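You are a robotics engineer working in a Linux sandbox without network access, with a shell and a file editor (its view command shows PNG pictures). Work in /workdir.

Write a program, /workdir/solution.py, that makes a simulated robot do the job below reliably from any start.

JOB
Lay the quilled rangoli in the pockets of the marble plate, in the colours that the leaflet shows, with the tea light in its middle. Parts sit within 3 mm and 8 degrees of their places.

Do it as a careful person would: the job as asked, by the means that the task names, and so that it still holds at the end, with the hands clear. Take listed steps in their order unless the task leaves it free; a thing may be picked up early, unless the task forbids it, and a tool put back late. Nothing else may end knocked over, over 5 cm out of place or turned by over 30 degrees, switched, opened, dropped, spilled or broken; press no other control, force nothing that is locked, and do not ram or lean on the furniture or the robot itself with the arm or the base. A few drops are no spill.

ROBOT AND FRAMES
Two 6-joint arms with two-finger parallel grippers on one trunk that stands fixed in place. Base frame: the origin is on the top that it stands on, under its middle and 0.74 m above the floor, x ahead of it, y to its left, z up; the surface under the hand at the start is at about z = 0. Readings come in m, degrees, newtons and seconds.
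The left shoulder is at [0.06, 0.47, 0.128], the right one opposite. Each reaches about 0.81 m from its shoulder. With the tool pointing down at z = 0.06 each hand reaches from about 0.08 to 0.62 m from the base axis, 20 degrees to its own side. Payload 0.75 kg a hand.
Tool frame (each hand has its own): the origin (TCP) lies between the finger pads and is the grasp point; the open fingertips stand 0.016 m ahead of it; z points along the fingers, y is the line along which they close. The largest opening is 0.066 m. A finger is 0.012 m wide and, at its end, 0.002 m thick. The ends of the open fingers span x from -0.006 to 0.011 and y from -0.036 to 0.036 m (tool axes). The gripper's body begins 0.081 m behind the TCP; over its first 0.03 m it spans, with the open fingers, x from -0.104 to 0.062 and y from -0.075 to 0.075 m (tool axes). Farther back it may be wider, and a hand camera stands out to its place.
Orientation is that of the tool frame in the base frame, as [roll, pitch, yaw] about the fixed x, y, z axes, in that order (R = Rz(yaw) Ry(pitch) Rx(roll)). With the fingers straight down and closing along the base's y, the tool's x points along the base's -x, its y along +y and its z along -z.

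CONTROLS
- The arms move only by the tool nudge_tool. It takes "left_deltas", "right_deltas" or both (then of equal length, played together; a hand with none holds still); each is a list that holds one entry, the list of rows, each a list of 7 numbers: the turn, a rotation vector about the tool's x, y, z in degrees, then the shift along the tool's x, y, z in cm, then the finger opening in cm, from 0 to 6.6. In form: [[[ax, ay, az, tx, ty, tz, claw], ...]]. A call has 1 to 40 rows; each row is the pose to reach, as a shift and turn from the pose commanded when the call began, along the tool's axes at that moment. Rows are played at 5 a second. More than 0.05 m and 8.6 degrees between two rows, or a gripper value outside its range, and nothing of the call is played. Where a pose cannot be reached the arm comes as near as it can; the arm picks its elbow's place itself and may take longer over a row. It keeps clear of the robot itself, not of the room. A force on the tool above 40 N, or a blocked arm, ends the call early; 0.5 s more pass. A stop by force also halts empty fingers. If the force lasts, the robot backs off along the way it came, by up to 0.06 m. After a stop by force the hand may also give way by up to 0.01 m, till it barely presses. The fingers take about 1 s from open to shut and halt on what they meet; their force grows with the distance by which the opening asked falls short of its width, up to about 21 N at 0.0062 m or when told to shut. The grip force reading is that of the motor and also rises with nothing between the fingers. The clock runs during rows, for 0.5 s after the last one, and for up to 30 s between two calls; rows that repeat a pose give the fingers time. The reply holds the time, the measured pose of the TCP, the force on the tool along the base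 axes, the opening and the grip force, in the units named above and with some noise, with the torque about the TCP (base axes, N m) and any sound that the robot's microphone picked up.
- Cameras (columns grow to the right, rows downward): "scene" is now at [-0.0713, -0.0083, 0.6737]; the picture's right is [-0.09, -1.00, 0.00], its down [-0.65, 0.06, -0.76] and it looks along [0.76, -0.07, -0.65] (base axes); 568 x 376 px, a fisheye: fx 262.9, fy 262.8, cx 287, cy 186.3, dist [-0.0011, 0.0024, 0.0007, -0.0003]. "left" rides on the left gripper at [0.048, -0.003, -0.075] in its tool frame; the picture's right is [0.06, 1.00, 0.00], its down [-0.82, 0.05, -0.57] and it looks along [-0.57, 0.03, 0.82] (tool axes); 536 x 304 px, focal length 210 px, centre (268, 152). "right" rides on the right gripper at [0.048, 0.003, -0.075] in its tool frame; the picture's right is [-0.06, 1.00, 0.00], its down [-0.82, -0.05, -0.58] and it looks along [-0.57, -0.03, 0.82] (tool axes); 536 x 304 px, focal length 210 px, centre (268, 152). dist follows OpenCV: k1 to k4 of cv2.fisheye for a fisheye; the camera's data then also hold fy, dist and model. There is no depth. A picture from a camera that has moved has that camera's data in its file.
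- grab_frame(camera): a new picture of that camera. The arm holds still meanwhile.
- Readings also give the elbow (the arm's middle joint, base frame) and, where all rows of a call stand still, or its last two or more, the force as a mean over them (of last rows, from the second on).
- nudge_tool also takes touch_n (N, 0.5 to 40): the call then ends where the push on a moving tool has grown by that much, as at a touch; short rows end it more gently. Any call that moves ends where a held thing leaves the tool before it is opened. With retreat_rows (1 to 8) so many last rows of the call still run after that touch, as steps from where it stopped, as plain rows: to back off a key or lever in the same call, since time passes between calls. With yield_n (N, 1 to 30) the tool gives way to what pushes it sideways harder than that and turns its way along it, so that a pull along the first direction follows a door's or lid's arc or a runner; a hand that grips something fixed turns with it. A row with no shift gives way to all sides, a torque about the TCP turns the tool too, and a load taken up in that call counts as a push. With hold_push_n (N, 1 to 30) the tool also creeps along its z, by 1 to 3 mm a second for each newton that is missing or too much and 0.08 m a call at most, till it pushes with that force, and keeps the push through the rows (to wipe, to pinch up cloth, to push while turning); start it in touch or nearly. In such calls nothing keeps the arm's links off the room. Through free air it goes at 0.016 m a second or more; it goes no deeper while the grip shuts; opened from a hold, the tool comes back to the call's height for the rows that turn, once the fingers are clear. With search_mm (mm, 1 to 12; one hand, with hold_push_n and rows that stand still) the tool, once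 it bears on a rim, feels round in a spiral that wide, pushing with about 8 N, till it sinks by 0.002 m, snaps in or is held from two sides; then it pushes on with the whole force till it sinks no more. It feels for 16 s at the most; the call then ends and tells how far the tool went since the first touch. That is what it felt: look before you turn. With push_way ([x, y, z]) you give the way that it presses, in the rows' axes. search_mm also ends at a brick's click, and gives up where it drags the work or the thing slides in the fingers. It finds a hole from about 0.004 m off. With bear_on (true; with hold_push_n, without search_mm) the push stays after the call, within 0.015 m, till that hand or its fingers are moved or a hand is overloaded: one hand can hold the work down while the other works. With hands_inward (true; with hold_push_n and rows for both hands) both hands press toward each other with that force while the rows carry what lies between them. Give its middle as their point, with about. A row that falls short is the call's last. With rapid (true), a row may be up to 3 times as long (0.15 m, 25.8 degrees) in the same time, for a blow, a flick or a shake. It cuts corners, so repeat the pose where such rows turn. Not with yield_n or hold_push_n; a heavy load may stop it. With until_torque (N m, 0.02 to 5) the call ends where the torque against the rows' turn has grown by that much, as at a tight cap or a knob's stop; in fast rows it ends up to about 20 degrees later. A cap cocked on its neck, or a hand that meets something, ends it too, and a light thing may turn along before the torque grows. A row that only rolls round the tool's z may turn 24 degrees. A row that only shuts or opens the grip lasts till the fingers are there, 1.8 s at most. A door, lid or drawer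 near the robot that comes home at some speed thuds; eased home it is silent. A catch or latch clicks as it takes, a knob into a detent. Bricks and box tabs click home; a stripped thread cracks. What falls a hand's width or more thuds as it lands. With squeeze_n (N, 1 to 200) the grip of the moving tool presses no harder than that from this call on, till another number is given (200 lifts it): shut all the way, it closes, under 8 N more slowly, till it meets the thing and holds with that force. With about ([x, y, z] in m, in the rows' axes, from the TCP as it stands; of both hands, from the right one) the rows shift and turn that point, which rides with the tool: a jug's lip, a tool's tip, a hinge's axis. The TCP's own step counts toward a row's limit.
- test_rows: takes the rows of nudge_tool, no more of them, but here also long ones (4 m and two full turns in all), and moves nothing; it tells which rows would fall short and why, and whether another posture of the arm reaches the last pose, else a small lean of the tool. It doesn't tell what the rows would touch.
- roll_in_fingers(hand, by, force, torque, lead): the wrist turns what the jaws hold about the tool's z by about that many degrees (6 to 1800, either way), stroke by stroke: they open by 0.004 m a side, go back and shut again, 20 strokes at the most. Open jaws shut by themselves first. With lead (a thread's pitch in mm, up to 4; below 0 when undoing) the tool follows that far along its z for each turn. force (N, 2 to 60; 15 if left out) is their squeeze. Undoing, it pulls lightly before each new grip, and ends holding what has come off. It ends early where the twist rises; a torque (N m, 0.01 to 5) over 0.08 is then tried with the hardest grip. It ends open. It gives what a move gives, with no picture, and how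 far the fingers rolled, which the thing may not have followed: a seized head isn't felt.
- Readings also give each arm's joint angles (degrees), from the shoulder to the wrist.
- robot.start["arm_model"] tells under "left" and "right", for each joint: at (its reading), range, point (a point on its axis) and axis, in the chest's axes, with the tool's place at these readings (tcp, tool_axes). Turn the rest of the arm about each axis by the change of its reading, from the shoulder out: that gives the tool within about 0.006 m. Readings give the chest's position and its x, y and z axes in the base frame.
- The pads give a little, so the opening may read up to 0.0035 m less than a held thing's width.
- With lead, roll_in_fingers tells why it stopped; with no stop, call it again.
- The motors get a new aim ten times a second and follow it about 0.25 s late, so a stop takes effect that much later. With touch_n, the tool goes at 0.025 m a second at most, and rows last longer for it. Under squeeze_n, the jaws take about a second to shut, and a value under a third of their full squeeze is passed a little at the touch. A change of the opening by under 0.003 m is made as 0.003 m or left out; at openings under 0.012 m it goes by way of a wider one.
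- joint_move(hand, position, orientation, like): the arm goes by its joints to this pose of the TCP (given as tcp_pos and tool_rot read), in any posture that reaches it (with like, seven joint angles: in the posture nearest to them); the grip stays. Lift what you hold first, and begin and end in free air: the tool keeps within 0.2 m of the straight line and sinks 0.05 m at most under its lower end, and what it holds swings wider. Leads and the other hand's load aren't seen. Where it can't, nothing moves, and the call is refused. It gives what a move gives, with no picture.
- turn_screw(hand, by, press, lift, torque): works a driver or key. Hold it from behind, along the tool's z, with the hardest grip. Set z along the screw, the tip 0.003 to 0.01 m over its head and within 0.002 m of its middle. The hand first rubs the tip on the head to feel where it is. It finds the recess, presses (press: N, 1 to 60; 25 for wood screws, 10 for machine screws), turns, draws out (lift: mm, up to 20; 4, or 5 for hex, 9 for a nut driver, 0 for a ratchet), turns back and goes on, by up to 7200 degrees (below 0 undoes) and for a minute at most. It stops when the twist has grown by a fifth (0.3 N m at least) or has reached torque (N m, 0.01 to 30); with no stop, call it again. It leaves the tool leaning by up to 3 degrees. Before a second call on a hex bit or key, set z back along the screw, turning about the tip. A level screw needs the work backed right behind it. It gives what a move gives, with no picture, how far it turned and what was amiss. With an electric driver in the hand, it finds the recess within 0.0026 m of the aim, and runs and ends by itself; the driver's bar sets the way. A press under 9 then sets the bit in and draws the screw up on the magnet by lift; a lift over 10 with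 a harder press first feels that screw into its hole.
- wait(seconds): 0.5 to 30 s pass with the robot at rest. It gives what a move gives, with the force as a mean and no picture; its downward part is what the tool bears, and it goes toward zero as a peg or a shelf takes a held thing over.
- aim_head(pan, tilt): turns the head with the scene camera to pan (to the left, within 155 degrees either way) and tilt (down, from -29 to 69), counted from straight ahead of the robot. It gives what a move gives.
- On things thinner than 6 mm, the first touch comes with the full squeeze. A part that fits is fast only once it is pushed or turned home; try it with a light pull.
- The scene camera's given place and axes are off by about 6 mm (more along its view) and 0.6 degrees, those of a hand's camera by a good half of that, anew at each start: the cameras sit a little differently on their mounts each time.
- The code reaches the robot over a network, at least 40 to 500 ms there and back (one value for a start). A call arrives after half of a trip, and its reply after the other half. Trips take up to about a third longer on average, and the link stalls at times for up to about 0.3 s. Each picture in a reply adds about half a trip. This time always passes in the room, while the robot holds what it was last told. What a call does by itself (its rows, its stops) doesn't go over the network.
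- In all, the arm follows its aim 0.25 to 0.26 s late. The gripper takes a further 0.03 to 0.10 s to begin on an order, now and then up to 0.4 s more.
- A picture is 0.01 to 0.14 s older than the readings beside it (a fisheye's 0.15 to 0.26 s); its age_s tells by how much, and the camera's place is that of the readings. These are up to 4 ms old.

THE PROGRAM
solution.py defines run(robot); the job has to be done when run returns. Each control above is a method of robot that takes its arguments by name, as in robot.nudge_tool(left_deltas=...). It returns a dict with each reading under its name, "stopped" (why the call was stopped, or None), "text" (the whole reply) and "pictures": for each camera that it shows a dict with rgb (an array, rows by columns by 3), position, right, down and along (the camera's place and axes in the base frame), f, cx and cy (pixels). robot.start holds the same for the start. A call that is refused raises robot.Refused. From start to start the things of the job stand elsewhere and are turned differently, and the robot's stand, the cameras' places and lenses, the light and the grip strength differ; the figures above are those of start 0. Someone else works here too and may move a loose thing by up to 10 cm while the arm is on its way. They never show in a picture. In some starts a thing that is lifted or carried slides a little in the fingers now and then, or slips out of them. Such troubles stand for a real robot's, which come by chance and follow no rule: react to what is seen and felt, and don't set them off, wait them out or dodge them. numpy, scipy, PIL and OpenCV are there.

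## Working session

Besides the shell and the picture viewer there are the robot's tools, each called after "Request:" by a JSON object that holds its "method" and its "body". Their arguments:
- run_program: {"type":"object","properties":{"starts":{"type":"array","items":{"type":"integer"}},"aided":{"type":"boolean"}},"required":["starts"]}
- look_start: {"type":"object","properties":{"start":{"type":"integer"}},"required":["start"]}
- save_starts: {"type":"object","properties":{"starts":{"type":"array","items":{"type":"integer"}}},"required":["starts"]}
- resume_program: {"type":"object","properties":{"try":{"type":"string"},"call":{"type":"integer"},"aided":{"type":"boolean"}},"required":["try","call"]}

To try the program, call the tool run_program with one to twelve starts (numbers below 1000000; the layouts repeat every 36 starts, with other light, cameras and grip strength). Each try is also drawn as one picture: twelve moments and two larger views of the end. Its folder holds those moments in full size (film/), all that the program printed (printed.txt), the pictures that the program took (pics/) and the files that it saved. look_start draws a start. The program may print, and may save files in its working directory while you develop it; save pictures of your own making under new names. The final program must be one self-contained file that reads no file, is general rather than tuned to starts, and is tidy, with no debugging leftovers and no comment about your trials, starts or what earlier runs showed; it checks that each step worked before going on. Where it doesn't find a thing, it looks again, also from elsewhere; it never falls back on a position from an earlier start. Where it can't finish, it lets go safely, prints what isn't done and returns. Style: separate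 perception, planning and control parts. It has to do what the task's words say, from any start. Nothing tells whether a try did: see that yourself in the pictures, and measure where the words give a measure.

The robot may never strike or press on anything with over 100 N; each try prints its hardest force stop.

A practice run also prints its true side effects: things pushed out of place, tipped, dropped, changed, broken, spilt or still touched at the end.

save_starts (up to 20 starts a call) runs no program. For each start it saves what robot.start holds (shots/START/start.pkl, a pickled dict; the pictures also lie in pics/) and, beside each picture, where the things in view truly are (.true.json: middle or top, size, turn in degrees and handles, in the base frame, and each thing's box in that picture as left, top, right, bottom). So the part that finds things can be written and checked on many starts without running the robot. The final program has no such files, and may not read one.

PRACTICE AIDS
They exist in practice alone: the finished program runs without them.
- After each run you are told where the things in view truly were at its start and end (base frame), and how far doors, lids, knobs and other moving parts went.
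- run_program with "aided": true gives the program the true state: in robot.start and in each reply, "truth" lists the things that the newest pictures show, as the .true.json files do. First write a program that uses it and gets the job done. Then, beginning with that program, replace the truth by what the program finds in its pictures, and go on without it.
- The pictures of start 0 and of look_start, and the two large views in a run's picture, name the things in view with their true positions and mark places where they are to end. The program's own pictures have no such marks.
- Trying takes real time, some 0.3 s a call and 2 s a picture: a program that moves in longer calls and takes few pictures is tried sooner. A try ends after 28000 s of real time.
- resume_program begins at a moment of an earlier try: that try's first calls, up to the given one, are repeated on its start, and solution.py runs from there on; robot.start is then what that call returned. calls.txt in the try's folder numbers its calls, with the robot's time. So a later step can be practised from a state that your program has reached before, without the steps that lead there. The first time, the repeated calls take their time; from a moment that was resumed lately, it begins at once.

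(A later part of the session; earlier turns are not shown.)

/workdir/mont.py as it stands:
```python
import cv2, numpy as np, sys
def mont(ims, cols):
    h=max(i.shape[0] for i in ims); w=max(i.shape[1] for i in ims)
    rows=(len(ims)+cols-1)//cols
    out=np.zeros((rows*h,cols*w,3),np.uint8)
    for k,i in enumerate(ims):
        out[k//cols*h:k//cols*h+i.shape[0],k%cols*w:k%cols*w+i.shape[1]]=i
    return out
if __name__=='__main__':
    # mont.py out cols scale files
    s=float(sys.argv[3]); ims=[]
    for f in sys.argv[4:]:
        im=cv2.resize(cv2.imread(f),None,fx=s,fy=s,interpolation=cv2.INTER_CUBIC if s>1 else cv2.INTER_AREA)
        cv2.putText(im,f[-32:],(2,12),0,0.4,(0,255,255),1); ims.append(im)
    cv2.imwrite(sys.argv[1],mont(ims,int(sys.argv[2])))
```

```bash
cd /workdir; sed -n 1,330p src/6_job.py
```

```text
# ------------------------------------------------------------------------------- the job

class Failure(Exception):
    """The job cannot go on."""


ROUGH = spread(8 * MM, 10 * MM, 3 * DEG, 3 * DEG)
WIDE_SEARCH = (10, 7, 5, 3, 2, 1.5, 1.5)
# Views of the plate for calibrating: distance, turn from the arm's direction, lean.
CALIBRATION_VIEWS = [(0.27, 0, 0), (0.24, 85, 15), (0.17, 40, -15), (0.17, -40, 20), (0.22, -90, -10)]
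# Spots of the table's left half to look at for parts; those of the right half mirror them.
NEAR_SPOTS = [(0.26, 0.54), (0.44, 0.44), (0.34, 0.36), (0.22, 0.3), (0.16, 0.14)]
FAR_SPOTS = [(0.13, 0.04), (0.28, 0.04), (0.42, 0.15), (0.5, 0.36), (0.38, 0.64), (0.16, 0.64)]
RELAY_SPOTS = [(x, y) for y in (0, 0.06, -0.06, 0.12, -0.12, 0.18, -0.18) for x in (0.17, 0.125)]


class Bench:
    """Both arms and what their cameras and the head's have found out about the table."""

    def __init__(self, robot):
        self.robot = robot
        self.chains = {hand: Chain(robot.start, hand) for hand in ("left", "right")}
        self.arms = {hand: Arm(robot, hand, chain) for hand, chain in self.chains.items()}
        self.planner = Planner(self.chains)
        self.busy = None           # the arm that is not parked
        self.plate = None
        self.filled = []           # pockets that hold their part
        self.loose = []            # parts seen lying about
        self.mistaken = []         # sightings that were no part on a closer look

    def travel(self, arm, goal, rest=0):
        """Move through the air, after the other arm has made way."""
        if self.busy not in (None, arm):
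            self.park()
        self.busy = arm
        arm.follow(self.planner.route(arm.hand, arm.joints, goal), rest)

    def rise(self, arm, height=CARRY):
        """Take the hand straight up until its fingertips are that high."""
        way = height + 6 * MM - apply(arm.pose, TIPS)[2]
        if way > 3 * MM:
            arm.line(self.planner.within_reach(arm.hand, raised(arm.pose, way)))

    def park(self):
        if self.busy:
            self.travel(self.busy, self.planner.parking(self.busy.hand))
        self.busy = None

    def arm_for(self, spot):
        """The arm on the spot's side; near the middle, the one that is out already."""
        if self.busy and abs(spot[1]) < 0.08:
            return self.busy
        return self.arms["left" if spot[1] > 0 else "right"]

    def hide_filled(self, view):
        for pocket in self.filled:
            view.hide_part(pocket.kind, self.plate @ pocket.seat)

    def overview(self, with_leaflet=False):
        """The head camera's view, with the arms out of the way, and the plate in it."""
        self.park()
        for pan, tilt in ((0, 55), (0, 45), (20, 60), (-20, 60)):
            self.robot.aim_head(pan=pan, tilt=tilt)
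            self.robot.wait(seconds=0.5)
            picture = self.robot.grab_frame(camera="scene")["pictures"]["scene"]
            view = View(picture, camera_pose(picture))
            VIEWS.append(view)  #D
            score, plate = match_plate(view, (0.3, 0), 0.24)
            log('overview', score, twist(plate) * U)  #D
            if score > 0.45:
                view.balance(marble_colour(view, plate))
                if not with_leaflet or find_leaflet(view, plate):
                    return view, plate
        raise Failure("the plate or the leaflet is not to be seen")

    def sight_plate(self, arm, near):
        """Look, and find the plate without trusting the arm's readings much."""
        view = arm.look()
        _, rough = match_plate(view, near[:2, 3], 0.07)
        rough = level(*rough[:3, 3], yaw_of(near) + wrap(yaw_of(rough) - yaw_of(near), 60 * DEG))
        for pocket in self.filled:
            view.hide_part(pocket.kind, rough @ pocket.seat)
        fit = fit_plate(view, rough, ROUGH, self.filled, WIDE_SEARCH)
        log('sight', arm.hand, fit.count, fit.share, fit.swell, twist(inv(near) @ fit.pose) * U)  #D
        if fit.count < 60 or fit.share < 0.6:
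            return None
        if not self.filled:
            arm.white = marble_colour(view, fit.pose)
        return Sighting(arm.chain, arm.readings, inv(view.pose) @ fit.pose, fit.information)

    def plate_view(self, arm, plate, distance, turn, lean):
        way = plate[:3, 3] - arm.chain.shoulder
        return self.planner.viewpoint(arm.hand, plate[:3, 3], distance,
                                      np.arctan2(way[1], way[0]) + turn * DEG, lean * DEG, 45 * MM)

    def calibrate(self, guess):
        """Learn both arms' errors from views of the plate; tells whether these agreed."""
        chains, sightings, plate = list(self.chains.values()), [], guess
        for arm in self.arms.values():
            way = guess[:3, 3] - arm.chain.shoulder
            heading = np.arctan2(way[1], way[0])
            aside = guess[:3, 3] - way * [1, 1, 0] * (1 - 0.3 / norm(way[:2]))
            views = [self.plate_view(arm, guess, *view) for view in CALIBRATION_VIEWS]
            views += [tool_at(aside + [0, 0, 0.2], heading - 60 * DEG, 0),
                      tool_at(aside + [0, 0, 0.1], heading, 0)]
            for pose in views:
                self.travel(arm, self.planner.within_reach(arm.hand, pose, 30 * MM), STILL + 1)
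                sighting = self.sight_plate(arm, plate)
                if sighting:
                    sightings.append(sighting)
                    plate, worst = calibrate(chains, sightings, guess)
                    if worst > 3 * MM:
                        return False
            if sum(s.chain is arm.chain for s in sightings) < 4:
                return False
        log('calib', worst * 1000, twist(plate) * U, *[c.errors / ERROR_SPREAD for c in self.chains.values()])  #D
        self.plate = plate
        return True

    def prepare(self):
        """Park the arms, find plate and leaflet, and calibrate while the plate lies still."""
        for arm in self.arms.values():
            self.busy = arm
            arm.line(self.planner.parking(arm.hand))
            arm.anchor()
        self.busy = None
        view, seen = self.overview(with_leaflet=True)
        for _ in range(5):
            self.planner.set_leaflet(find_leaflet(view, seen))
            agreed, before = self.calibrate(seen), seen
            if not agreed:
                for chain in self.chains.values():
                    chain.errors = np.zeros(12)
            view, seen = self.overview(with_leaflet=True)
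            if agreed and apart(seen, before) < 7 * MM:
                view.pose = level(*(self.plate - seen)[:2, 3]) @ view.pose
                self.planner.set_leaflet(find_leaflet(view, self.plate) or self.planner.leaflet)
                return
        raise Failure("the arms cannot be calibrated on the plate")

    def see_plate(self, view):
        """The plate's pose as this close view shows it; None if it is not where it was."""
        self.hide_filled(view)
        fit = fit_plate(view, self.plate, 16 * MODEL_NOISE, self.filled, (8, 5, 3, 2, 1.5, 1.5))
        log('plate', fit.count, fit.share, fit.swell, twist(inv(self.plate) @ fit.pose) * U)  #D
        if fit.count < 15 or fit.share < 0.75:
            return None
        self.plate = level(*fit.pose[:2, 3], PLATE_TOP, yaw_of(fit.pose))
        return fit.pose

    def find_plate_again(self):
        """Find the plate after it was moved; the colours laid so far tell its turn."""
        view, seen = self.overview()
        turn = wrap(yaw_of(self.plate) - yaw_of(seen), 60 * DEG)
        nearest = level(*seen[:3, 3], yaw_of(self.plate) - turn)
        plate = max((nearest, nearest @ level(yaw=np.copysign(60 * DEG, turn))), key=lambda pose: round(
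            np.nansum([colour_share(view, p.kind, pose @ p.seat) for p in self.filled[1:]])))
        arm = self.arm_for(plate[:2, 3])
        for view in CALIBRATION_VIEWS:
            self.travel(arm, self.plate_view(arm, plate, *view), STILL)
            sighting = self.sight_plate(arm, plate)
            if sighting:
                plate = arm.chain.camera(sighting.readings) @ sighting.plate
                break
        self.plate = level(*plate[:2, 3], PLATE_TOP, yaw_of(plate))

    def review(self):
        """Look at the whole plate from two sides; a part that shows in neither is not laid."""
        arm, shares = self.arm_for(self.plate[:2, 3]), []
        arm.claw = OPEN
        for turn in (0, 60 * np.sign(arm.chain.shoulder[1])):
            for _ in range(2):
                self.travel(arm, self.plate_view(arm, self.plate, 0.27, turn, 12), STILL)
                view = arm.look()
                _, seen = match_plate(view, self.plate[:2, 3], 0.03)
                if apart(seen, self.plate) < 6 * MM:
                    break
                self.find_plate_again()
            shares.append([colour_share(view, p.kind, self.plate @ p.seat) for p in self.filled])
        log('REVIEW', np.array(shares).round(1).tolist())  #D
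        for pocket, share in zip(list(self.filled), np.fmax(*shares)):
            if share < 0.4:
                self.filled.remove(pocket)

    def note(self, part):
        """Keep a part in mind, in place of earlier sightings of it."""
        self.forget(part)
        self.loose.append(part)

    def forget(self, part):
        self.loose = [old for old in self.loose if not same_part(old, part)]

    def look_for_parts(self, arm, spot, turn=0.0):
        """Look down on a spot of the table; notes and gives the loose parts that are new."""
        arm.claw = OPEN
        self.travel(arm, self.planner.viewpoint(arm.hand, (*spot, 0), 0.3, turn, 16 * DEG), STILL)
        view, new = arm.look(), []
        self.hide_filled(view)
        view.hide(leaflet_corners(*self.planner.leaflet), 2)
        for kind in {pocket.kind for pocket in POCKETS if pocket not in self.filled}:
            for part in find_parts(view, kind):
                twins = [old for old in self.loose + self.mistaken if same_part(old, part)]
                if self.planner.in_work_area(part.pose[:3, 3]) and all(t.score < part.score for t in twins):
                    self.note(part)
                    new += [] if twins else [part]
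        log('looked', spot, *[f'{p.kind} {p.score:.2f}@{p.pose[0,3]:.3f},{p.pose[1,3]:.3f}' for p in new])  #D
        return new

    def survey(self, spots, turn=0.0, wanted=None):
        """Look at spots on both sides, or only until a new part of the wanted kind shows."""
        for arm in sorted(self.arms.values(), key=lambda arm: arm is not self.busy):
            side = np.sign(arm.chain.shoulder[1])
            for x, y in spots:
                new = self.look_for_parts(arm, (x, y * side), turn * side)
                if any(part.kind == wanted and part.score > LIKELY for part in new):
                    return

    def search_near(self, kind, pose):
        """Look for a part that was moved or fell, around the place where it last was."""
        arm = self.busy or self.arm_for(pose[:2, 3])
        for ahead in (0.04, 0.14, -0.06):
            new = self.look_for_parts(arm, (max(pose[0, 3] + ahead, 0.13), pose[1, 3]))
            if any(part.kind == kind and part.score > LIKELY for part in new):
                return

    def candidates(self, kind, count):
        """The loose parts of a kind to use next; one that lies on the plate has to go first."""
        def known(least):
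            parts = [part for part in self.loose if part.kind == kind and part.score > least]
            parts.sort(key=lambda part: -part.score)
            return [part for part in parts if on_plate(part.pose, self.plate)][:1] or parts[:count]

        for spots, turn in ((NEAR_SPOTS + FAR_SPOTS, 0), (NEAR_SPOTS + FAR_SPOTS, -70 * DEG)):
            if known(0):
                break
            self.survey(spots, turn, kind)
        return known(LIKELY) or known(0)[:1]

    def inspect(self, arm, part, covariance=None):
        """Find a loose part in a close view; gives it and its pose's covariance, or None twice."""
        view, shape = arm.look(), KINDS[part.kind].shape
        self.hide_filled(view)
        rough = match_part(view, part.kind, view.colour(part.kind), part.pose[:3, 3], 20 * MM)
        start = part.pose
        if covariance is None or apart(rough.pose, part.pose) > 4 * MM:
            laid = on_plate(rough.pose, self.plate)
            ground = PLATE_TOP - MM if laid else ground_under(view, rough)
            rough = match_part(view, part.kind, view.colour(part.kind),
                               np.r_[rough.pose[:2, 3], ground], 10 * MM)
            start = rough.pose
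            covariance = spread(4 * MM, (1.5 if laid else 0.4) * MM, 0.2 * DEG,
                                10 * DEG if shape.period else DEG)
        fit = fit_part(view, part.kind, start, covariance)
        log('inspect', part.kind, rough.score, fit.count, fit.share, fit.swell, twist(fit.pose) * U)  #D
        if rough.score < 0.65 or fit.share < 0.6:
            return None, None
        found = Part(part.kind, fit.pose, rough.score)
        others = [(self.plate @ pocket.seat, pocket.kind) for pocket in self.filled]
        others += [(old.pose, old.kind) for old in self.loose if old.score > LIKELY]
        outlines = [apply(pose, KINDS[kind].shape.outline.points) for pose, kind in others
                    if 18 * MM < apart(pose, fit.pose) < 0.09]
        crowd = np.vstack([crowd_around(view, found), *outlines])
        drift = spread(0.15 * MM, 0.15 * MM, 0, 0.1 * DEG)
        return found._replace(crowd=crowd), inv(inv(covariance) + fit.information) + drift


LIKELY = 0.63              # a sighting with this score is a part almost for sure


def same_part(one, other):
    return one.kind == other.kind and apart(one.pose, other.pose) < 22 * MM


# A part in the hand: as it lay before, its pose in the tool's frame, and the move under way.
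Load = namedtuple("Load", "part held move")


class Job:
    """Takes the parts to their pockets one by one, and mends what goes wrong on the way."""

    def __init__(self, robot):
        self.bench = Bench(robot)
        self.planner = self.bench.planner
        self.load = None

    def close_in(self, arm, part, move):
        """Lower the open hand over a part in two looks; gives the part if the move still suits."""
        bench, shape, planned, covariance = self.bench, KINDS[part.kind].shape, part, None
        bench.forget(part)
        arm.claw = OPEN
        for height, go in ((CARRY, bench.travel), (18 * MM, Arm.line)):
            tool = grip_on(part.pose, shape, move.pick_turn, move.lean)
            go(arm, self.planner.within_reach(arm.hand, raised(tool, height)), STILL)
            part, covariance = bench.inspect(arm, part, covariance)
            if part is None:
                bench.rise(arm)
                if planned.score < LIKELY:
                    bench.mistaken.append(planned._replace(score=LIKELY))
                else:
                    bench.search_near(planned.kind, planned.pose)
                return None
            turned = wrap(yaw_of(part.pose) - yaw_of(planned.pose))
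            if shape is LEAF and abs(turned) > 90 * DEG:
                part, turned = part._replace(pose=part.pose @ level(yaw=np.pi)), wrap(turned, np.pi)
                covariance = covariance * np.outer(*[[-1, -1, 1, -1, -1, 1]] * 2)
            cramped = planned.crowd is None and room_beside(part, move.pick_turn) < FINGER_ROOM + 2 * MM
            log('room', room_beside(part, move.pick_turn) * 1000)  #D
            if cramped or abs(turned) > 20 * DEG or apart(part.pose, planned.pose) > 15 * MM:
                bench.note(part)
                bench.rise(arm)
                return None
        return part

    def grip(self, arm, shape, tool, gap):
        """Lower the fingers beside a part and shut them; tells whether they hold it."""
        arm.claw = min(shape.width + 2 * gap, OPEN)
        arm.settle(raised(tool, 12 * MM), gap / 4, 3 * MM, 3)
        if arm.settle(tool, 1.2 * MM, 0.7 * MM):
            arm.set_claw(0)
        log('grip', arm.opening * 1000, twist(inv(tool) @ arm.pose) * U)  #D
        return arm.holds(shape)

    def let_go(self, arm, shape):
        arm.set_claw(shape.width + 12 * MM)
        self.load = None
        arm.line(raised(arm.pose, 16 * MM))

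    def draw_clear(self, arm, part, move):
```

```bash
cd /workdir; sed -n 331,600p src/6_job.py; cat src/dbg.py src/exp3.py src/exp2.py summ.py
```

```text
        """Pinch a part above the tray's rim and shift it to where the fingers have room."""
        shape = KINDS[part.kind].shape
        tool = grip_on(part.pose, shape, move.pick_turn, 0)
        height = max(TRAY_RIM + MM - apply(tool, TIPS)[2], 0)
        for gap in np.array([6, 6, 3, 2.5]) * MM:
            if self.grip(arm, shape, raised(tool, height), gap):
                shift, start = way_out(part), arm.pose
                arm.settle(raised(start, 4 * MM), 3 * MM, 1.5 * MM, 2)
                arm.line(raised(shift @ start, 4 * MM))
                arm.line(raised(shift @ start, MM), STILL)
                part = part._replace(pose=shift @ part.pose)
                self.let_go(arm, shape)
                break
            height += 0.8 * MM * np.sign(arm.opening - shape.width)
            self.let_go(arm, shape)
        self.bench.note(part._replace(crowd=None))

    def pick(self, part, move):
        """Grip a loose part and lift it; tells whether it is in the hand."""
        arm, shape = self.bench.arms[move.hand], KINDS[part.kind].shape
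        part = self.close_in(arm, part, move)
        if part is None:
            return False
        room = room_beside(part, move.pick_turn)
        tool = grip_on(part.pose, shape, move.pick_turn, move.lean)
        if room < FINGER_ROOM and not on_plate(part.pose, self.bench.plate):
            self.draw_clear(arm, part, move)
        elif self.grip(arm, shape, tool, np.clip(room - 5.5 * MM, 3 * MM, 7 * MM)):
            held = inv(arm.pose) @ part.pose
            held[1, 3] = 0
            self.load = Load(part, held, move)
        else:
            self.let_go(arm, shape)
            self.bench.note(part._replace(crowd=None))
        self.bench.rise(arm)
        if self.load and not arm.holds(shape):
            raise Interrupted("the part has left the fingers")
        return self.load is not None

    def put_down(self, arm, goal, turn):
        """Set the part in the hand down on open ground."""
        part, held, move = self.load
        shape = KINDS[part.kind].shape
        tool = grip_on(goal, shape, turn, move.lean)
        self.bench.travel(arm, self.planner.within_reach(arm.hand, raised(tool, CARRY)))
        arm.settle(raised(tool, 6 * MM), 2 * MM, 2 * MM, 2)
        arm.line(raised(tool, -MM), STILL, touching=True)
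        self.let_go(arm, shape)
        self.bench.note(Part(part.kind, goal, part.score))
        self.bench.rise(arm)

    def put_back(self, arm):
        self.bench.rise(arm)
        self.put_down(arm, self.load.part.pose, self.load.move.pick_turn)

    def line_up(self, arm, pocket):
        """Look at the part in the hand and at its pocket; gives the seat, or None."""
        part, held, _ = self.load
        view, shape = arm.look(), KINDS[part.kind].shape
        slip = spread(1.5 * MM, 0.5 * MM, DEG, 4 * DEG if shape.period else 0.1 * DEG)
        fit = fit_part(view, part.kind, arm.pose @ held, slip, (12, 8, 5, 3, 2, 2))
        log('held', fit.count, fit.share, fit.swell, twist(inv(arm.pose @ held) @ fit.pose) * U, 'y', (inv(arm.pose) @ fit.pose)[1, 3] * 1000, 'w', arm.opening * 1000)  #D
        if not arm.holds(shape):
            raise Interrupted("the part has left the fingers")
        if fit.share > 0.5:
            self.load = self.load._replace(held=inv(arm.pose) @ fit.pose)
        view.hide_part(part.kind, arm.pose @ self.load.held)
        seat = self.see_seat(view, pocket)
        if seat is None:
            return None
        turn = yaw_of(inv(seat) @ arm.pose @ self.load.held)
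        return seat @ level(yaw=turn - (wrap(turn, shape.period) if shape.period else 0))

    def see_seat(self, view, pocket):
        """Where a view shows a pocket's floor; the tea light's is found from the holder."""
        hidden = view.hidden.copy()
        plate = self.bench.see_plate(view)
        view.hidden = hidden
        if plate is None or pocket.edge:
            return None if plate is None else plate @ pocket.seat
        seat = plate @ POCKETS[0].seat
        fit = fit_part(view, "holder", seat, spread(0.6 * MM, 0.1 * MM, 0.1 * DEG, 0.1 * DEG),
                       sunk=POCKET_DEPTH)
        log('holder', fit.count, fit.share, fit.swell, twist(inv(seat) @ fit.pose) * U)  #D
        return fit.pose @ inv(POCKETS[0].seat) @ pocket.seat

    def insert(self, arm, seat, depth):
        """Lower the part into its pocket, circling on the edge if need be; gives its height."""
        tool = seat @ inv(self.load.held)

        def offset():
            return twist(inv(seat) @ arm.pose @ self.load.held)

        arm.line(raised(tool, depth + 7 * MM), STILL)
        log('  down', offset() * U)  #D
        for height in (3.5 * MM, 2 * MM, 1.5 * MM):
            arm.line(raised(tool, min(offset()[2], depth + height)), STILL)
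            log('  trim', offset() * U)  #D
            if norm(offset()[:2]) < 0.4 * MM and offset()[2] < depth + 3 * MM:
                break
        middle = np.zeros(2)
        for radius in np.array([0, 0.5, 1, 1.4, 1.8, 2.4]) * MM:
            sunk = depth - 4.5 * MM - min(radius, MM)
            angles = np.linspace(0, 2 * np.pi, 12, endpoint=False) if radius else []
            ring = [level(*(middle + radius * np.array([np.cos(a), np.sin(a)])), sunk,
                          1.5 * DEG * np.sin(2 * a)) for a in angles] + [level(*middle, sunk)]
            arm.trace([seat @ step @ inv(self.load.held) for step in ring], STILL, touching=True)
            log('  circle' if radius else '  press', offset() * U, middle * 1000)  #D
            if offset()[2] < depth - 3 * MM:
                break
            middle = np.clip(middle - 0.7 * offset()[:2], -4 * MM, 4 * MM)
        if MM < offset()[2] < depth - 3 * MM:
            arm.line(raised(tool, -MM), STILL, touching=True)
            log('  home', offset() * U)  #D
        return offset()[2]

    def check(self, arm, pocket):
        """Look aslant at the part just laid; it counts as laid only if it sits in its pocket."""
        bench, kind = self.bench, pocket.kind
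        arm.claw = OPEN
        if kind == "tea light":
            bench.rise(arm, 65 * MM)
        back = level(*(35 * MM * arm.pose[:2, 0]), 12 * MM)
        arm.line(self.planner.within_reach(arm.hand, back @ arm.pose), STILL)
        view = arm.look()
        bench.filled.append(pocket)
        seat = self.see_seat(view, pocket)
        bench.filled.remove(pocket)
        if seat is None:
            bench.rise(arm)
            bench.find_plate_again()
            return bench.search_near(kind, bench.plate @ pocket.seat)
        shape = KINDS[kind].shape
        fit = fit_part(view, kind, seat, spread(2 * MM, MM, DEG, 4 * DEG if shape.period else 0.1 * DEG),
                       (8, 6, 4, 2.5, 2, 2), pocket.depth)
        error = seat_error(view, kind, fit.pose, seat)
        log('CHECK', kind, fit.count, fit.share, fit.swell, twist(inv(seat) @ fit.pose) * U, 'error', error * 1000)  #D
        bench.rise(arm)
        if fit.share > 0.6 and error < 2.4 * MM:
            bench.filled.append(pocket)
        else:
            bench.note(Part(kind, raised(fit.pose, pocket.depth), 1.0))

    def place(self, arm, pocket):
        """Lay the part in the hand in its pocket."""
        bench, move, shape = self.bench, self.load.move, KINDS[pocket.kind].shape
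        tool = grip_on(bench.plate @ pocket.seat, shape, move.place_turn, move.lean)
        hover = raised(tool, pocket.depth + 17 * MM)
        bench.travel(arm, self.planner.within_reach(arm.hand, raised(hover, 30 * MM)))
        for _ in range(3):
            arm.line(hover, STILL)
            seat = self.line_up(arm, pocket)
            if seat is None:
                self.put_back(arm)
                return bench.find_plate_again()
            height = self.insert(arm, seat, pocket.depth)
            if height < 1.5 * MM:
                break
            if height > pocket.depth + 1.5 * MM:
                self.load = self.load._replace(held=self.load.held @ level(z=pocket.depth - height))
        self.let_go(arm, shape)
        self.check(arm, pocket)

    def transfer(self, parts, pockets):
        """Take one of the parts to one of the pockets, or to where a hand can take it on."""
        bench = self.bench
        part, pocket, move = self.planner.assign(parts, pockets, bench.plate)
        stopover = None
        if move.hand is None:
            view, _ = bench.overview()
            spots = [spot for spot in RELAY_SPOTS if is_bare(view, spot, 36 * MM)]
            stopover, move = self.planner.relay(part, pocket, bench.plate, spots[:6])
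        log('==', part.kind, part.pose[:3, 3] * 1000, 'pocket', POCKETS.index(pocket), move.hand, move.cost, move.lean / DEG, 'relay' * (stopover is not None))  #D
        if move.hand is None:
            bench.forget(part)
            bench.mistaken.append(part._replace(score=1.0))
        elif self.pick(part, move):
            if stopover is None:
                self.place(bench.arms[move.hand], pocket)
            else:
                self.put_down(bench.arms[move.hand], stopover, move.place_turn)

    def get_clear(self):
        """After an interrupted move: lift the hand away and set down what it still holds."""
        bench, arm = self.bench, self.bench.busy
        for _ in range(3):
            try:
                if self.load and not arm.holds(KINDS[self.load.part.kind].shape):
                    self.load = None
                if not self.load and arm.claw == 0:
                    arm.set_claw(arm.opening + 15 * MM)
                bench.rise(arm, CARRY + 15 * MM)
                arm.anchor()
                if self.load:
                    self.put_back(arm)
                return
            except Interrupted:
                continue
        raise Failure("the arm keeps being stopped")

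    def persist(self, action, *arguments):
        """Do something, and anew after getting clear whenever one of its moves is stopped."""
        for _ in range(4):
            try:
                return action(*arguments)
            except Interrupted as stop:
                log('INTERRUPTED', stop, self.bench.busy.opening * 1000, self.bench.busy.pose[:3, 3] * 1000)  #D
                reason = stop
                self.get_clear()
        raise Failure(f"a move keeps being stopped ({reason})")

    def do_step(self, step):
        bench, kind = self.bench, step[0].kind
        for _ in range(8 + 5 * len(step)):
            pockets = [pocket for pocket in step if pocket not in bench.filled]
            parts = pockets and self.persist(bench.candidates, kind, len(pockets))
            if not parts:
                return
            try:
                self.transfer(parts, pockets)
            except Interrupted as stop:
                log('INTERRUPTED', stop, self.bench.busy.opening * 1000, self.bench.busy.pose[:3, 3] * 1000)  #D
                where, known = bench.busy.pose, len(bench.loose)
                self.get_clear()
                if len(bench.loose) == known:
                    self.persist(bench.search_near, kind, where)

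    def do(self):
        bench = self.bench
        self.persist(bench.prepare)
        self.persist(bench.survey, NEAR_SPOTS)
        for _ in range(3):
            for step in STEPS:
                if step[0].edge or POCKETS[0] in bench.filled:
                    self.do_step(step)
            self.persist(bench.review)
            if not self.undone():
                return
            bench.loose, bench.mistaken = [], []

    def undone(self):
        return [pocket.kind for pocket in POCKETS if pocket not in self.bench.filled]

    def finish(self):
        """Leave the hands empty and out of the way."""
        if self.bench.busy:
            self.get_clear()
            self.persist(self.bench.park)


def run(robot):
    job = Job(robot)
    for stage in (job.do, job.finish):
        try:
            stage()
        except (Failure, robot.Refused) as trouble:
            print("Cannot go on:", trouble)
    print("Not laid: " + ", ".join(job.undone()) if job.undone() else "The rangoli is laid.")


import resource, pickle, time, traceback
class _Views(list):
    keep = False
    def append(s, v): list.append(s, v if s.keep else None)
VIEWS = _Views()
U = np.r_[[1000] * 3, [1 / DEG] * 3]
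np.set_printoptions(precision=2, suppress=True, linewidth=220)
LINES = []
CALLS = []


def log(*a):
    LINES.append(f'[{len(CALLS)}|v{len(VIEWS)-1}] ' + ' '.join(f'{x:.2f}' if isinstance(x, float) else str(x) for x in a))
    if not VIEWS.keep: open('trace.txt', 'a').write(LINES[-1] + '\n')


class Rec:
    def __init__(s, robot):
        s.r = robot; s.start = robot.start; s.Refused = robot.Refused

    def __getattr__(s, n):
        def f(**k):
            try:
                r = getattr(s.r, n)(**k)
            except s.Refused as e:
                CALLS.append((n, k, str(e))); log('REFUSED', n, e); raise
            CALLS.append((n, k, r))
            if r.get('stopped'): log('STOPPED', r['stopped'])
            return r
        return f


_run = run


def run(robot):
    t0 = time.process_time()
    VIEWS.keep = type(robot).__name__ == 'Fake'
    try:
        _run(Rec(robot))
    except Exception:
        LINES.append(traceback.format_exc()); print(LINES[-1])
    finally:
        if type(robot).__name__ != 'Fake':
            pickle.dump((robot.start, CALLS), open('log.pkl', 'wb'))
            open('trace.txt', 'w').write('\n'.join(LINES) + '\n')
            print('cpu', round(time.process_time() - t0), 'calls', len(CALLS), 'views', len(VIEWS), 'MB', resource.getrusage(0).ru_maxrss // 1024)


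_lu, _chk = Job.line_up, Job.check


def _truth(n, p, tag):
    for c in CALLS[n:]:
        if c[0] == 'grab_frame':
            T = [t for t in c[2].get('truth', []) if 'plate' not in t['name'] and norm(np.array(t['centre'][:2]) - p[:2, 3]) < 0.015]
            for t in T:
                log(tag, t['tilt'], t['foot_top_z'], 'est', p[2, 3] * 1000, (np.array(t['centre'][:2]) - p[:2, 3]) * 1000)
            return


def lu(self, arm, pocket):
    n = len(CALLS)
    r = _lu(self, arm, pocket)
    _truth(n, arm.pose @ self.load.held, 'inhand')
    return r


def chk(self, arm, pocket):
    n = len(CALLS)
    _chk(self, arm, pocket)
    _truth(n, self.bench.plate @ pocket.seat, 'laid')


Job.line_up, Job.check = lu, chk


_ins, _chk = Job.insert, Job.check
SEEN = set()
RNG = np.random.default_rng(1)


def bad_insert(self, arm, seat, depth):
    key = tuple(np.round(seat[:3, 3] / 0.012))
    if any(norm(seat[:3, 3] - s) < 0.005 for s in map(np.array, SEEN)):
        return _ins(self, arm, seat, depth)
    SEEN.add(tuple(seat[:3, 3]))
    a = RNG.uniform(0, 7); r = RNG.uniform(1.2, 2.5) * MM
    tool = seat @ level(r * np.cos(a), r * np.sin(a), 0, RNG.normal() * 2 * DEG) @ inv(self.load.held)
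    arm.settle(raised(tool, depth + 3 * MM), 0.6 * MM, 2 * MM, 3)
    arm.line(raised(tool, depth - 1.5 * MM), STILL, touching=True)
    log('BAD', twist(inv(seat) @ arm.pose @ self.load.held) * U)
    return 0


def chk(self, arm, pocket):
    n = len(CALLS)
    _chk(self, arm, pocket)
    r = [c[2] for c in CALLS[n:] if c[0] == 'grab_frame'][0]
    p = (self.bench.plate @ pocket.seat)[:2, 3]
    for t in r['truth']:
        if 'plate' not in t['name'] and norm(np.array(t['centre'][:2]) - p) < 0.02:
            log('TRUE', t['foot_top_z'], t['tilt'])


Job.insert, Job.check = bad_insert, chk
import sys,re,glob
for d in sum((sorted(glob.glob('runs/'+a+'*')) for a in sys.argv[1:]),[]):
    try: L=open(d+'/trace.txt').read().splitlines()
    except Exception: continue
    out=[]; cur=''
    for l in L:
        m=re.match(r'\[(\d+)\|v(-?\d+)\] (.*)',l)
        if not m: cur+='\n'+l; continue
        n,v,t=m.groups(); t=t.strip(); w=t.replace('[',' ').replace(']',' ').split()
        if w[0]=='calib': cur+=f' calib {w[1]}'
        elif w[0]=='overview': cur+=f' ov{w[1]}'
        elif w[0]=='==':
            out.append(cur); i=w.index('pocket'); cur=f'v{v} {w[1][:3]}>{w[i+1]}{w[i+2][0]} c{float(w[i+3]):.0f}'+(f' L{float(w[i+4]):.0f}' if float(w[i+4]) else '')+(' RELAY' if 'relay' in w else '')
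        elif w[0]=='inspect':
            k=2 if w[1]=='holder' else 3
            if float(w[k])<.75 or float(w[k+2])<.8: cur+=f' insp({w[k]},{w[k+2]})'
        elif w[0]=='room' and float(w[1])<12: cur+=f' room{float(w[1]):.0f}'
        elif w[0]=='looked': cur+=' look' if out else ''
        elif w[0]=='grip': cur+=f' g{float(w[1]):.0f}'
        elif w[0]=='held':
            x=list(map(float,w[4:10]))
            if float(w[2])<.7 or max(abs(x[0]),abs(x[1]))>1.8 or abs(x[5])>3: cur+=f' held({w[2]} {x[0]:.1f},{x[1]:.1f},{x[2]:.1f},{x[5]:.0f})'
        elif w[0]=='plate':
            if float(w[2])<.8 or int(w[1])<30 or max(abs(float(x)) for x in w[4:6])>2: cur+=f' plate({w[1]},{w[2]},{w[4]},{w[5]})'
        elif w[0]=='press': cur+=f' p{float(w[3]):.0f}'
        elif w[0]=='circle': cur+=f'o{float(w[3]):.0f}'
        elif w[0]=='home': cur+=f'h{float(w[3]):.0f}'
        elif w[0]=='CHECK': cur+=f' e{float(w[-1]):.1f}'
        elif w[0] in('inhand','laid'):
            if float(w[1])>2: cur+=f' {w[0].upper()}TILT{w[1]}'
        elif w[0]=='REVIEW':
            import numpy as np; a=np.fmax(*eval(t[7:].replace('nan','np.nan'))); cur+=f' REVIEW min {np.nanmin(a):.1f} nan {np.isnan(a).sum()} argmin {np.nanargmin(a)}'
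        elif w[0].isupper(): cur+=' '+t[:150]
    out.append(cur); print('##',d); print(' | '.join(out))
```

```bash
cd /workdir; ls runs | tail -30; cat t30.py; cat t32.py; cat replay.py | head -60; cat ed.py
```

```text
002_start1
004_start0
005_start0
005_start12
005_start7
006_start0
006_start7
007_start0
007_start7
008_start0
008_start14
009_start0
009_start14
010_start2
011_start2
012_start0
012_start2
013_start21
014_start1
014_start11
014_start16
014_start3
014_start4
014_start5
s=open('t28.py').read().split('for r in sys.argv')[0]; exec(s)
C=[]
for r in ['012_start0','012_start2','013_start21','014_start3','014_start4','014_start5','014_start16']:
    for e in pickle.load(open(f'v/chk_{r}.pkl','rb')):
        if e['tag']=='inspect':
            if e['pose'][2,3]<0.008: ref=e
            flat=e['pose'][2,3]<0.008
        elif e['tag']=='release': rel=e['pose']
        elif e['kind']==ref['kind'] and e['kind']!='tea light' and (flat or e['tag']=='check'):
            start=e['prior'] if e['tag']=='held' else e['pose']@level(yaw=yaw_of(inv(e['pose'])@rel))
            C.append((r,ref,e,start))
LOOSE=spread(4*MM,3*MM,14*DEG,5*DEG)
def ev(sel,verbose=False):
    R={'held':[],'check':[]}
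    for r,ref,e,start in sel:
        p,s=fit_face(mk(e),face_of(mk(ref),e['kind'],ref['pose']),start,LOOSE); d=inv(start)@p
        t=tru(e) if e['tag']=='check' else (0,0)
        if t is None and '012' in r: t=(0,0)
        top=(apply(d,[0,0,.015])-[0,0,.015])*1e3
        if verbose: print(r,e['n'],e['tag'],e['kind'],f'{s:.2f} tilt {tilt_of(d)/DEG:.1f}',twist(d)[3:]/DEG,top,t)
        if t: R[e['tag']].append((abs(tilt_of(d)/DEG-t[0]),s,top[2] if t[0]==0 else np.nan))
    for k,a in R.items():
        a=np.array(a)
        if len(a): print('  ',k,len(a),'tilt err',np.percentile(a[:,0],[50,90,100]),'score',np.percentile(a[:,1],[0,10,50]),'z',np.nanpercentile(a[:,2],[0,10,50,90,100]),end='')
    print()
if __name__=='__main__':
    Q=[c for c in C if c[2]['kind']!='holder']
    t0=time.time(); ev(Q); print(time.time()-t0)
    ev([c for c in C if c[2]['kind']=='holder'],True)
exec(open('t28.py').read().split('for r in sys.argv')[0])
from replay import overlay
from mont import mont
for a in sys.argv[1:]: k,v=a.split('='); PAR[k]=float(v)
ims=[]
for r in ['012_start0','012_start2','013_start21','014_start3','014_start4','014_start16','014_start5']:
    for e in pickle.load(open(f'v/chk_{r}.pkl','rb'))[:200]:
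        if e['tag']!='release' and e['kind'] in('holder','tea light') and (r!='014_start5' or e['n']<32):
            v=mk(e); start=e['prior'] if e['tag']=='held' else e['pose']
            f=fit_top(v,e['kind'],start,spread(3*MM,3*MM,8*DEG,.1*DEG)); d=inv(start)@f.pose; h=KINDS[e['kind']].shape.height
            print(r,e['n'],e['kind'][:3],e['tag'].ljust(7),f'{f.count} {f.share:.2f} {f.swell:5.2f} tilt {tilt_of(d)/DEG:4.1f}',(twist(d)[3:5]/DEG).round(1),((apply(d,[0,0,h])-[0,0,h])*1e3).round(1))
            if e['tag']!='inspect':
                c=v.project(apply(start,[[0,0,h]]))[0].astype(int); y=max(c[1]-75,0); ims.append(overlay(v,2,(c[0]-80,y,c[0]+80,y+130)))
cv2.imwrite('v/a.png',mont(ims,6))
import pickle,sys,os
class End(BaseException): pass
class Fake:
    class Refused(Exception): pass
    replay=True
    def __init__(s,d): s.start,s.calls=pickle.load(open(d+'/log.pkl','rb')); s.i=0
    def __getattr__(s,n):
        def f(**k):
            if s.i>=len(s.calls) or s.calls[s.i][0]!=n: raise End(s.i)
            s.i+=1; r=s.calls[s.i-1][2]
            if isinstance(r,str): raise s.Refused(r)
            return r
        return f
def replay(d,src=None):
    g={}; exec(compile(open(src or d+'/solution.py').read(),'sol','exec'),g)
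    try: g['run'](Fake(d))
    except End as e: print('replay ended at',e)
    return g
def overlay(v,scale=2,box=None):
    import cv2,numpy as np
    im=(v.raw[:,:,::-1]*255).astype(np.uint8).copy()
    e=cv2.morphologyEx(v.hidden,cv2.MORPH_GRADIENT,np.ones((2,2),np.uint8))>0; im[e]=(255,255,0)
    im=cv2.resize(im,None,fx=scale,fy=scale,interpolation=cv2.INTER_CUBIC)
    for m,t,g in getattr(v,'dbg',[]):
        for a,b,c in zip(m,t,g):
            cv2.circle(im,tuple((((a+.5)*scale-.5)*16).astype(int)),16,(0,255,0) if c else (0,0,255),-1,cv2.LINE_AA,4)
    if box: im=im[box[1]*scale:box[3]*scale,box[0]*scale:box[2]*scale]
    return im
def sub(f,a,b):
    f='/workdir/src/'+f+'.py'; s=open(f).read(); assert s.count(a)==1,(f,s.count(a),a); open(f,'w').write(s.replace(a,b,1))
def between(f,a,b,new):
    f='/workdir/src/'+f+'.py'; s=open(f).read(); i=s.index(a); j=s.index(b,i+1) if b else len(s); open(f,'w').write(s[:i]+new+s[j:])
```

View /workdir/start0/pics/000_scene.png

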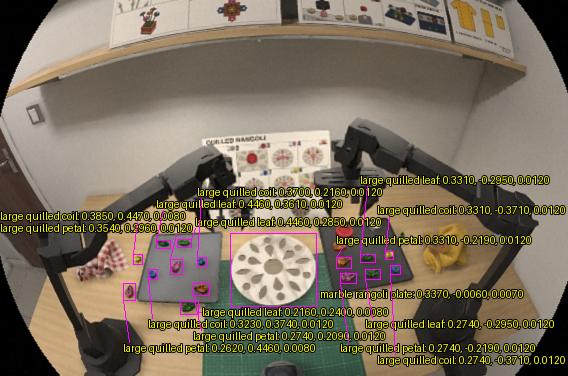

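```bash
cd /workdir; cp -r src src_c4; cat t28.py | head -30; cat t24.py; cat t31.py
```

```text
import pickle,cv2,numpy as np,sys,time
exec(open('solution.py').read()); VIEWS.keep=True
def mk(e):
    v=View(dict(rgb=e['raw'],f=e['f'],cx=e['c'][0]+.5,cy=e['c'][1]+.5),e['cam'],e['white']); v.hidden=e['hidden']; return v
def tru(e):
    T=[t for t in e['truth'] or [] if 'plate' not in t['name'] and norm(np.array(t['centre'][:2])-e['pose'][:2,3])<0.024]
    return (T[0]['tilt'],round(T[0]['foot_top_z'][1]*1000)) if T else None
for r in sys.argv[1:]:
    D=pickle.load(open(f'v/chk_{r}.pkl','rb')); print(r)
    for e in D:
        if e['tag']=='inspect':
            if e['pose'][2,3]<0.008: ref=e
        elif e['tag']=='release': rel=e['pose']
        elif e['kind']==ref['kind']:
            face=face_of(mk(ref),e['kind'],ref['pose']); v=mk(e); t0=time.time()
            if e['tag']=='held':
                p,s=fit_face(v,face,e['prior'])
                line=f"{e['n']} {e['kind'][:8]:8} {e['hand'][0]} {s:.2f} {twist(inv(e['pose'])@p)*U} y {(inv(e['tool'])@p)[1,3]*1e3:.2f}/{(inv(e['tool'])@e['pose'])[1,3]*1e3:.2f}"
            else:
                seat=e['pose']; seat=seat@level(yaw=yaw_of(inv(seat)@rel))
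                p,s=fit_face(v,face,seat); d=inv(seat)@p
                print(line,f"| {s:.2f}",(twist(d)*U).round(1),f'tilt {tilt_of(d)/DEG:.1f}',tru(e))
print(time.time()-t0)
from replay import *
import numpy as np, pickle, sys
for r in sys.argv[1:]:
    d='runs/'+r
    src=open(d+'/solution.py').read()
    src=src.replace("VIEWS.append(view)  #D","VIEWS.append(None)")
    src=src.replace("        error = seat_error(view, kind, fit.pose, seat)\n","        error = seat_error(view, kind, fit.pose, seat)\n        keep('check',view,arm,kind,seat)\n")
    src=src.replace("        if rough.score < 0.65 or","        keep('inspect',view,arm,part.kind,fit.pose)\n        if rough.score < 0.65 or")
    src=src.replace("        view.hide_part(part.kind, arm.pose @ self.load.held)\n","        keep('held',view,arm,part.kind,arm.pose@self.load.held,arm.pose@held)\n        view.hide_part(part.kind, arm.pose @ self.load.held)\n")
    src=src.replace("        self.let_go(arm, shape)\n        self.check(","        CHK.append(dict(tag='release',pose=arm.pose@self.load.held))\n        self.let_go(arm, shape)\n        self.check(")
    src="CHK=[]\ndef keep(tag,v,arm,kind,pose,prior=None): CHK.append(dict(tag=tag,n=len(VIEWS)-1,raw=(v.raw*255).round().astype('uint8'),cam=v.pose,hidden=v.hidden.copy(),white=arm.white,f=v.focal[0],c=v.centre,kind=kind,pose=pose,prior=prior,tool=arm.pose,hand=arm.hand,truth=CALLS[-1][2].get('truth')))\n"+src
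    open(f'/tmp/s{r}.py','w').write(src)
    g=replay(d,f'/tmp/s{r}.py')
    pickle.dump(g['CHK'],open(f'v/chk_{r}.pkl','wb'))
exec(open('t30.py').read().split("if __name__")[0])
import os
half=int(os.environ['H'])
for r,ref,e,start in [c for c in C if c[2]['kind']!='holder'][half::2]:
    p,s=fit_face(mk(e),face_of(mk(ref),e['kind'],ref['pose']),start,LOOSE); d=inv(start)@p
    t=tru(e) if e['tag']=='check' else (0,0)
    if t is None and '012' in r: t=(0,0)
    top=(apply(d,[0,0,.015])-[0,0,.015])*1e3
    if abs(tilt_of(d)/DEG-(t or [0])[0])>2.3 or s<.6: print(r,e['n'],e['tag'],e['kind'],f'{s:.2f} tilt {tilt_of(d)/DEG:.1f}',twist(d)[3:]/DEG,top,t)
```

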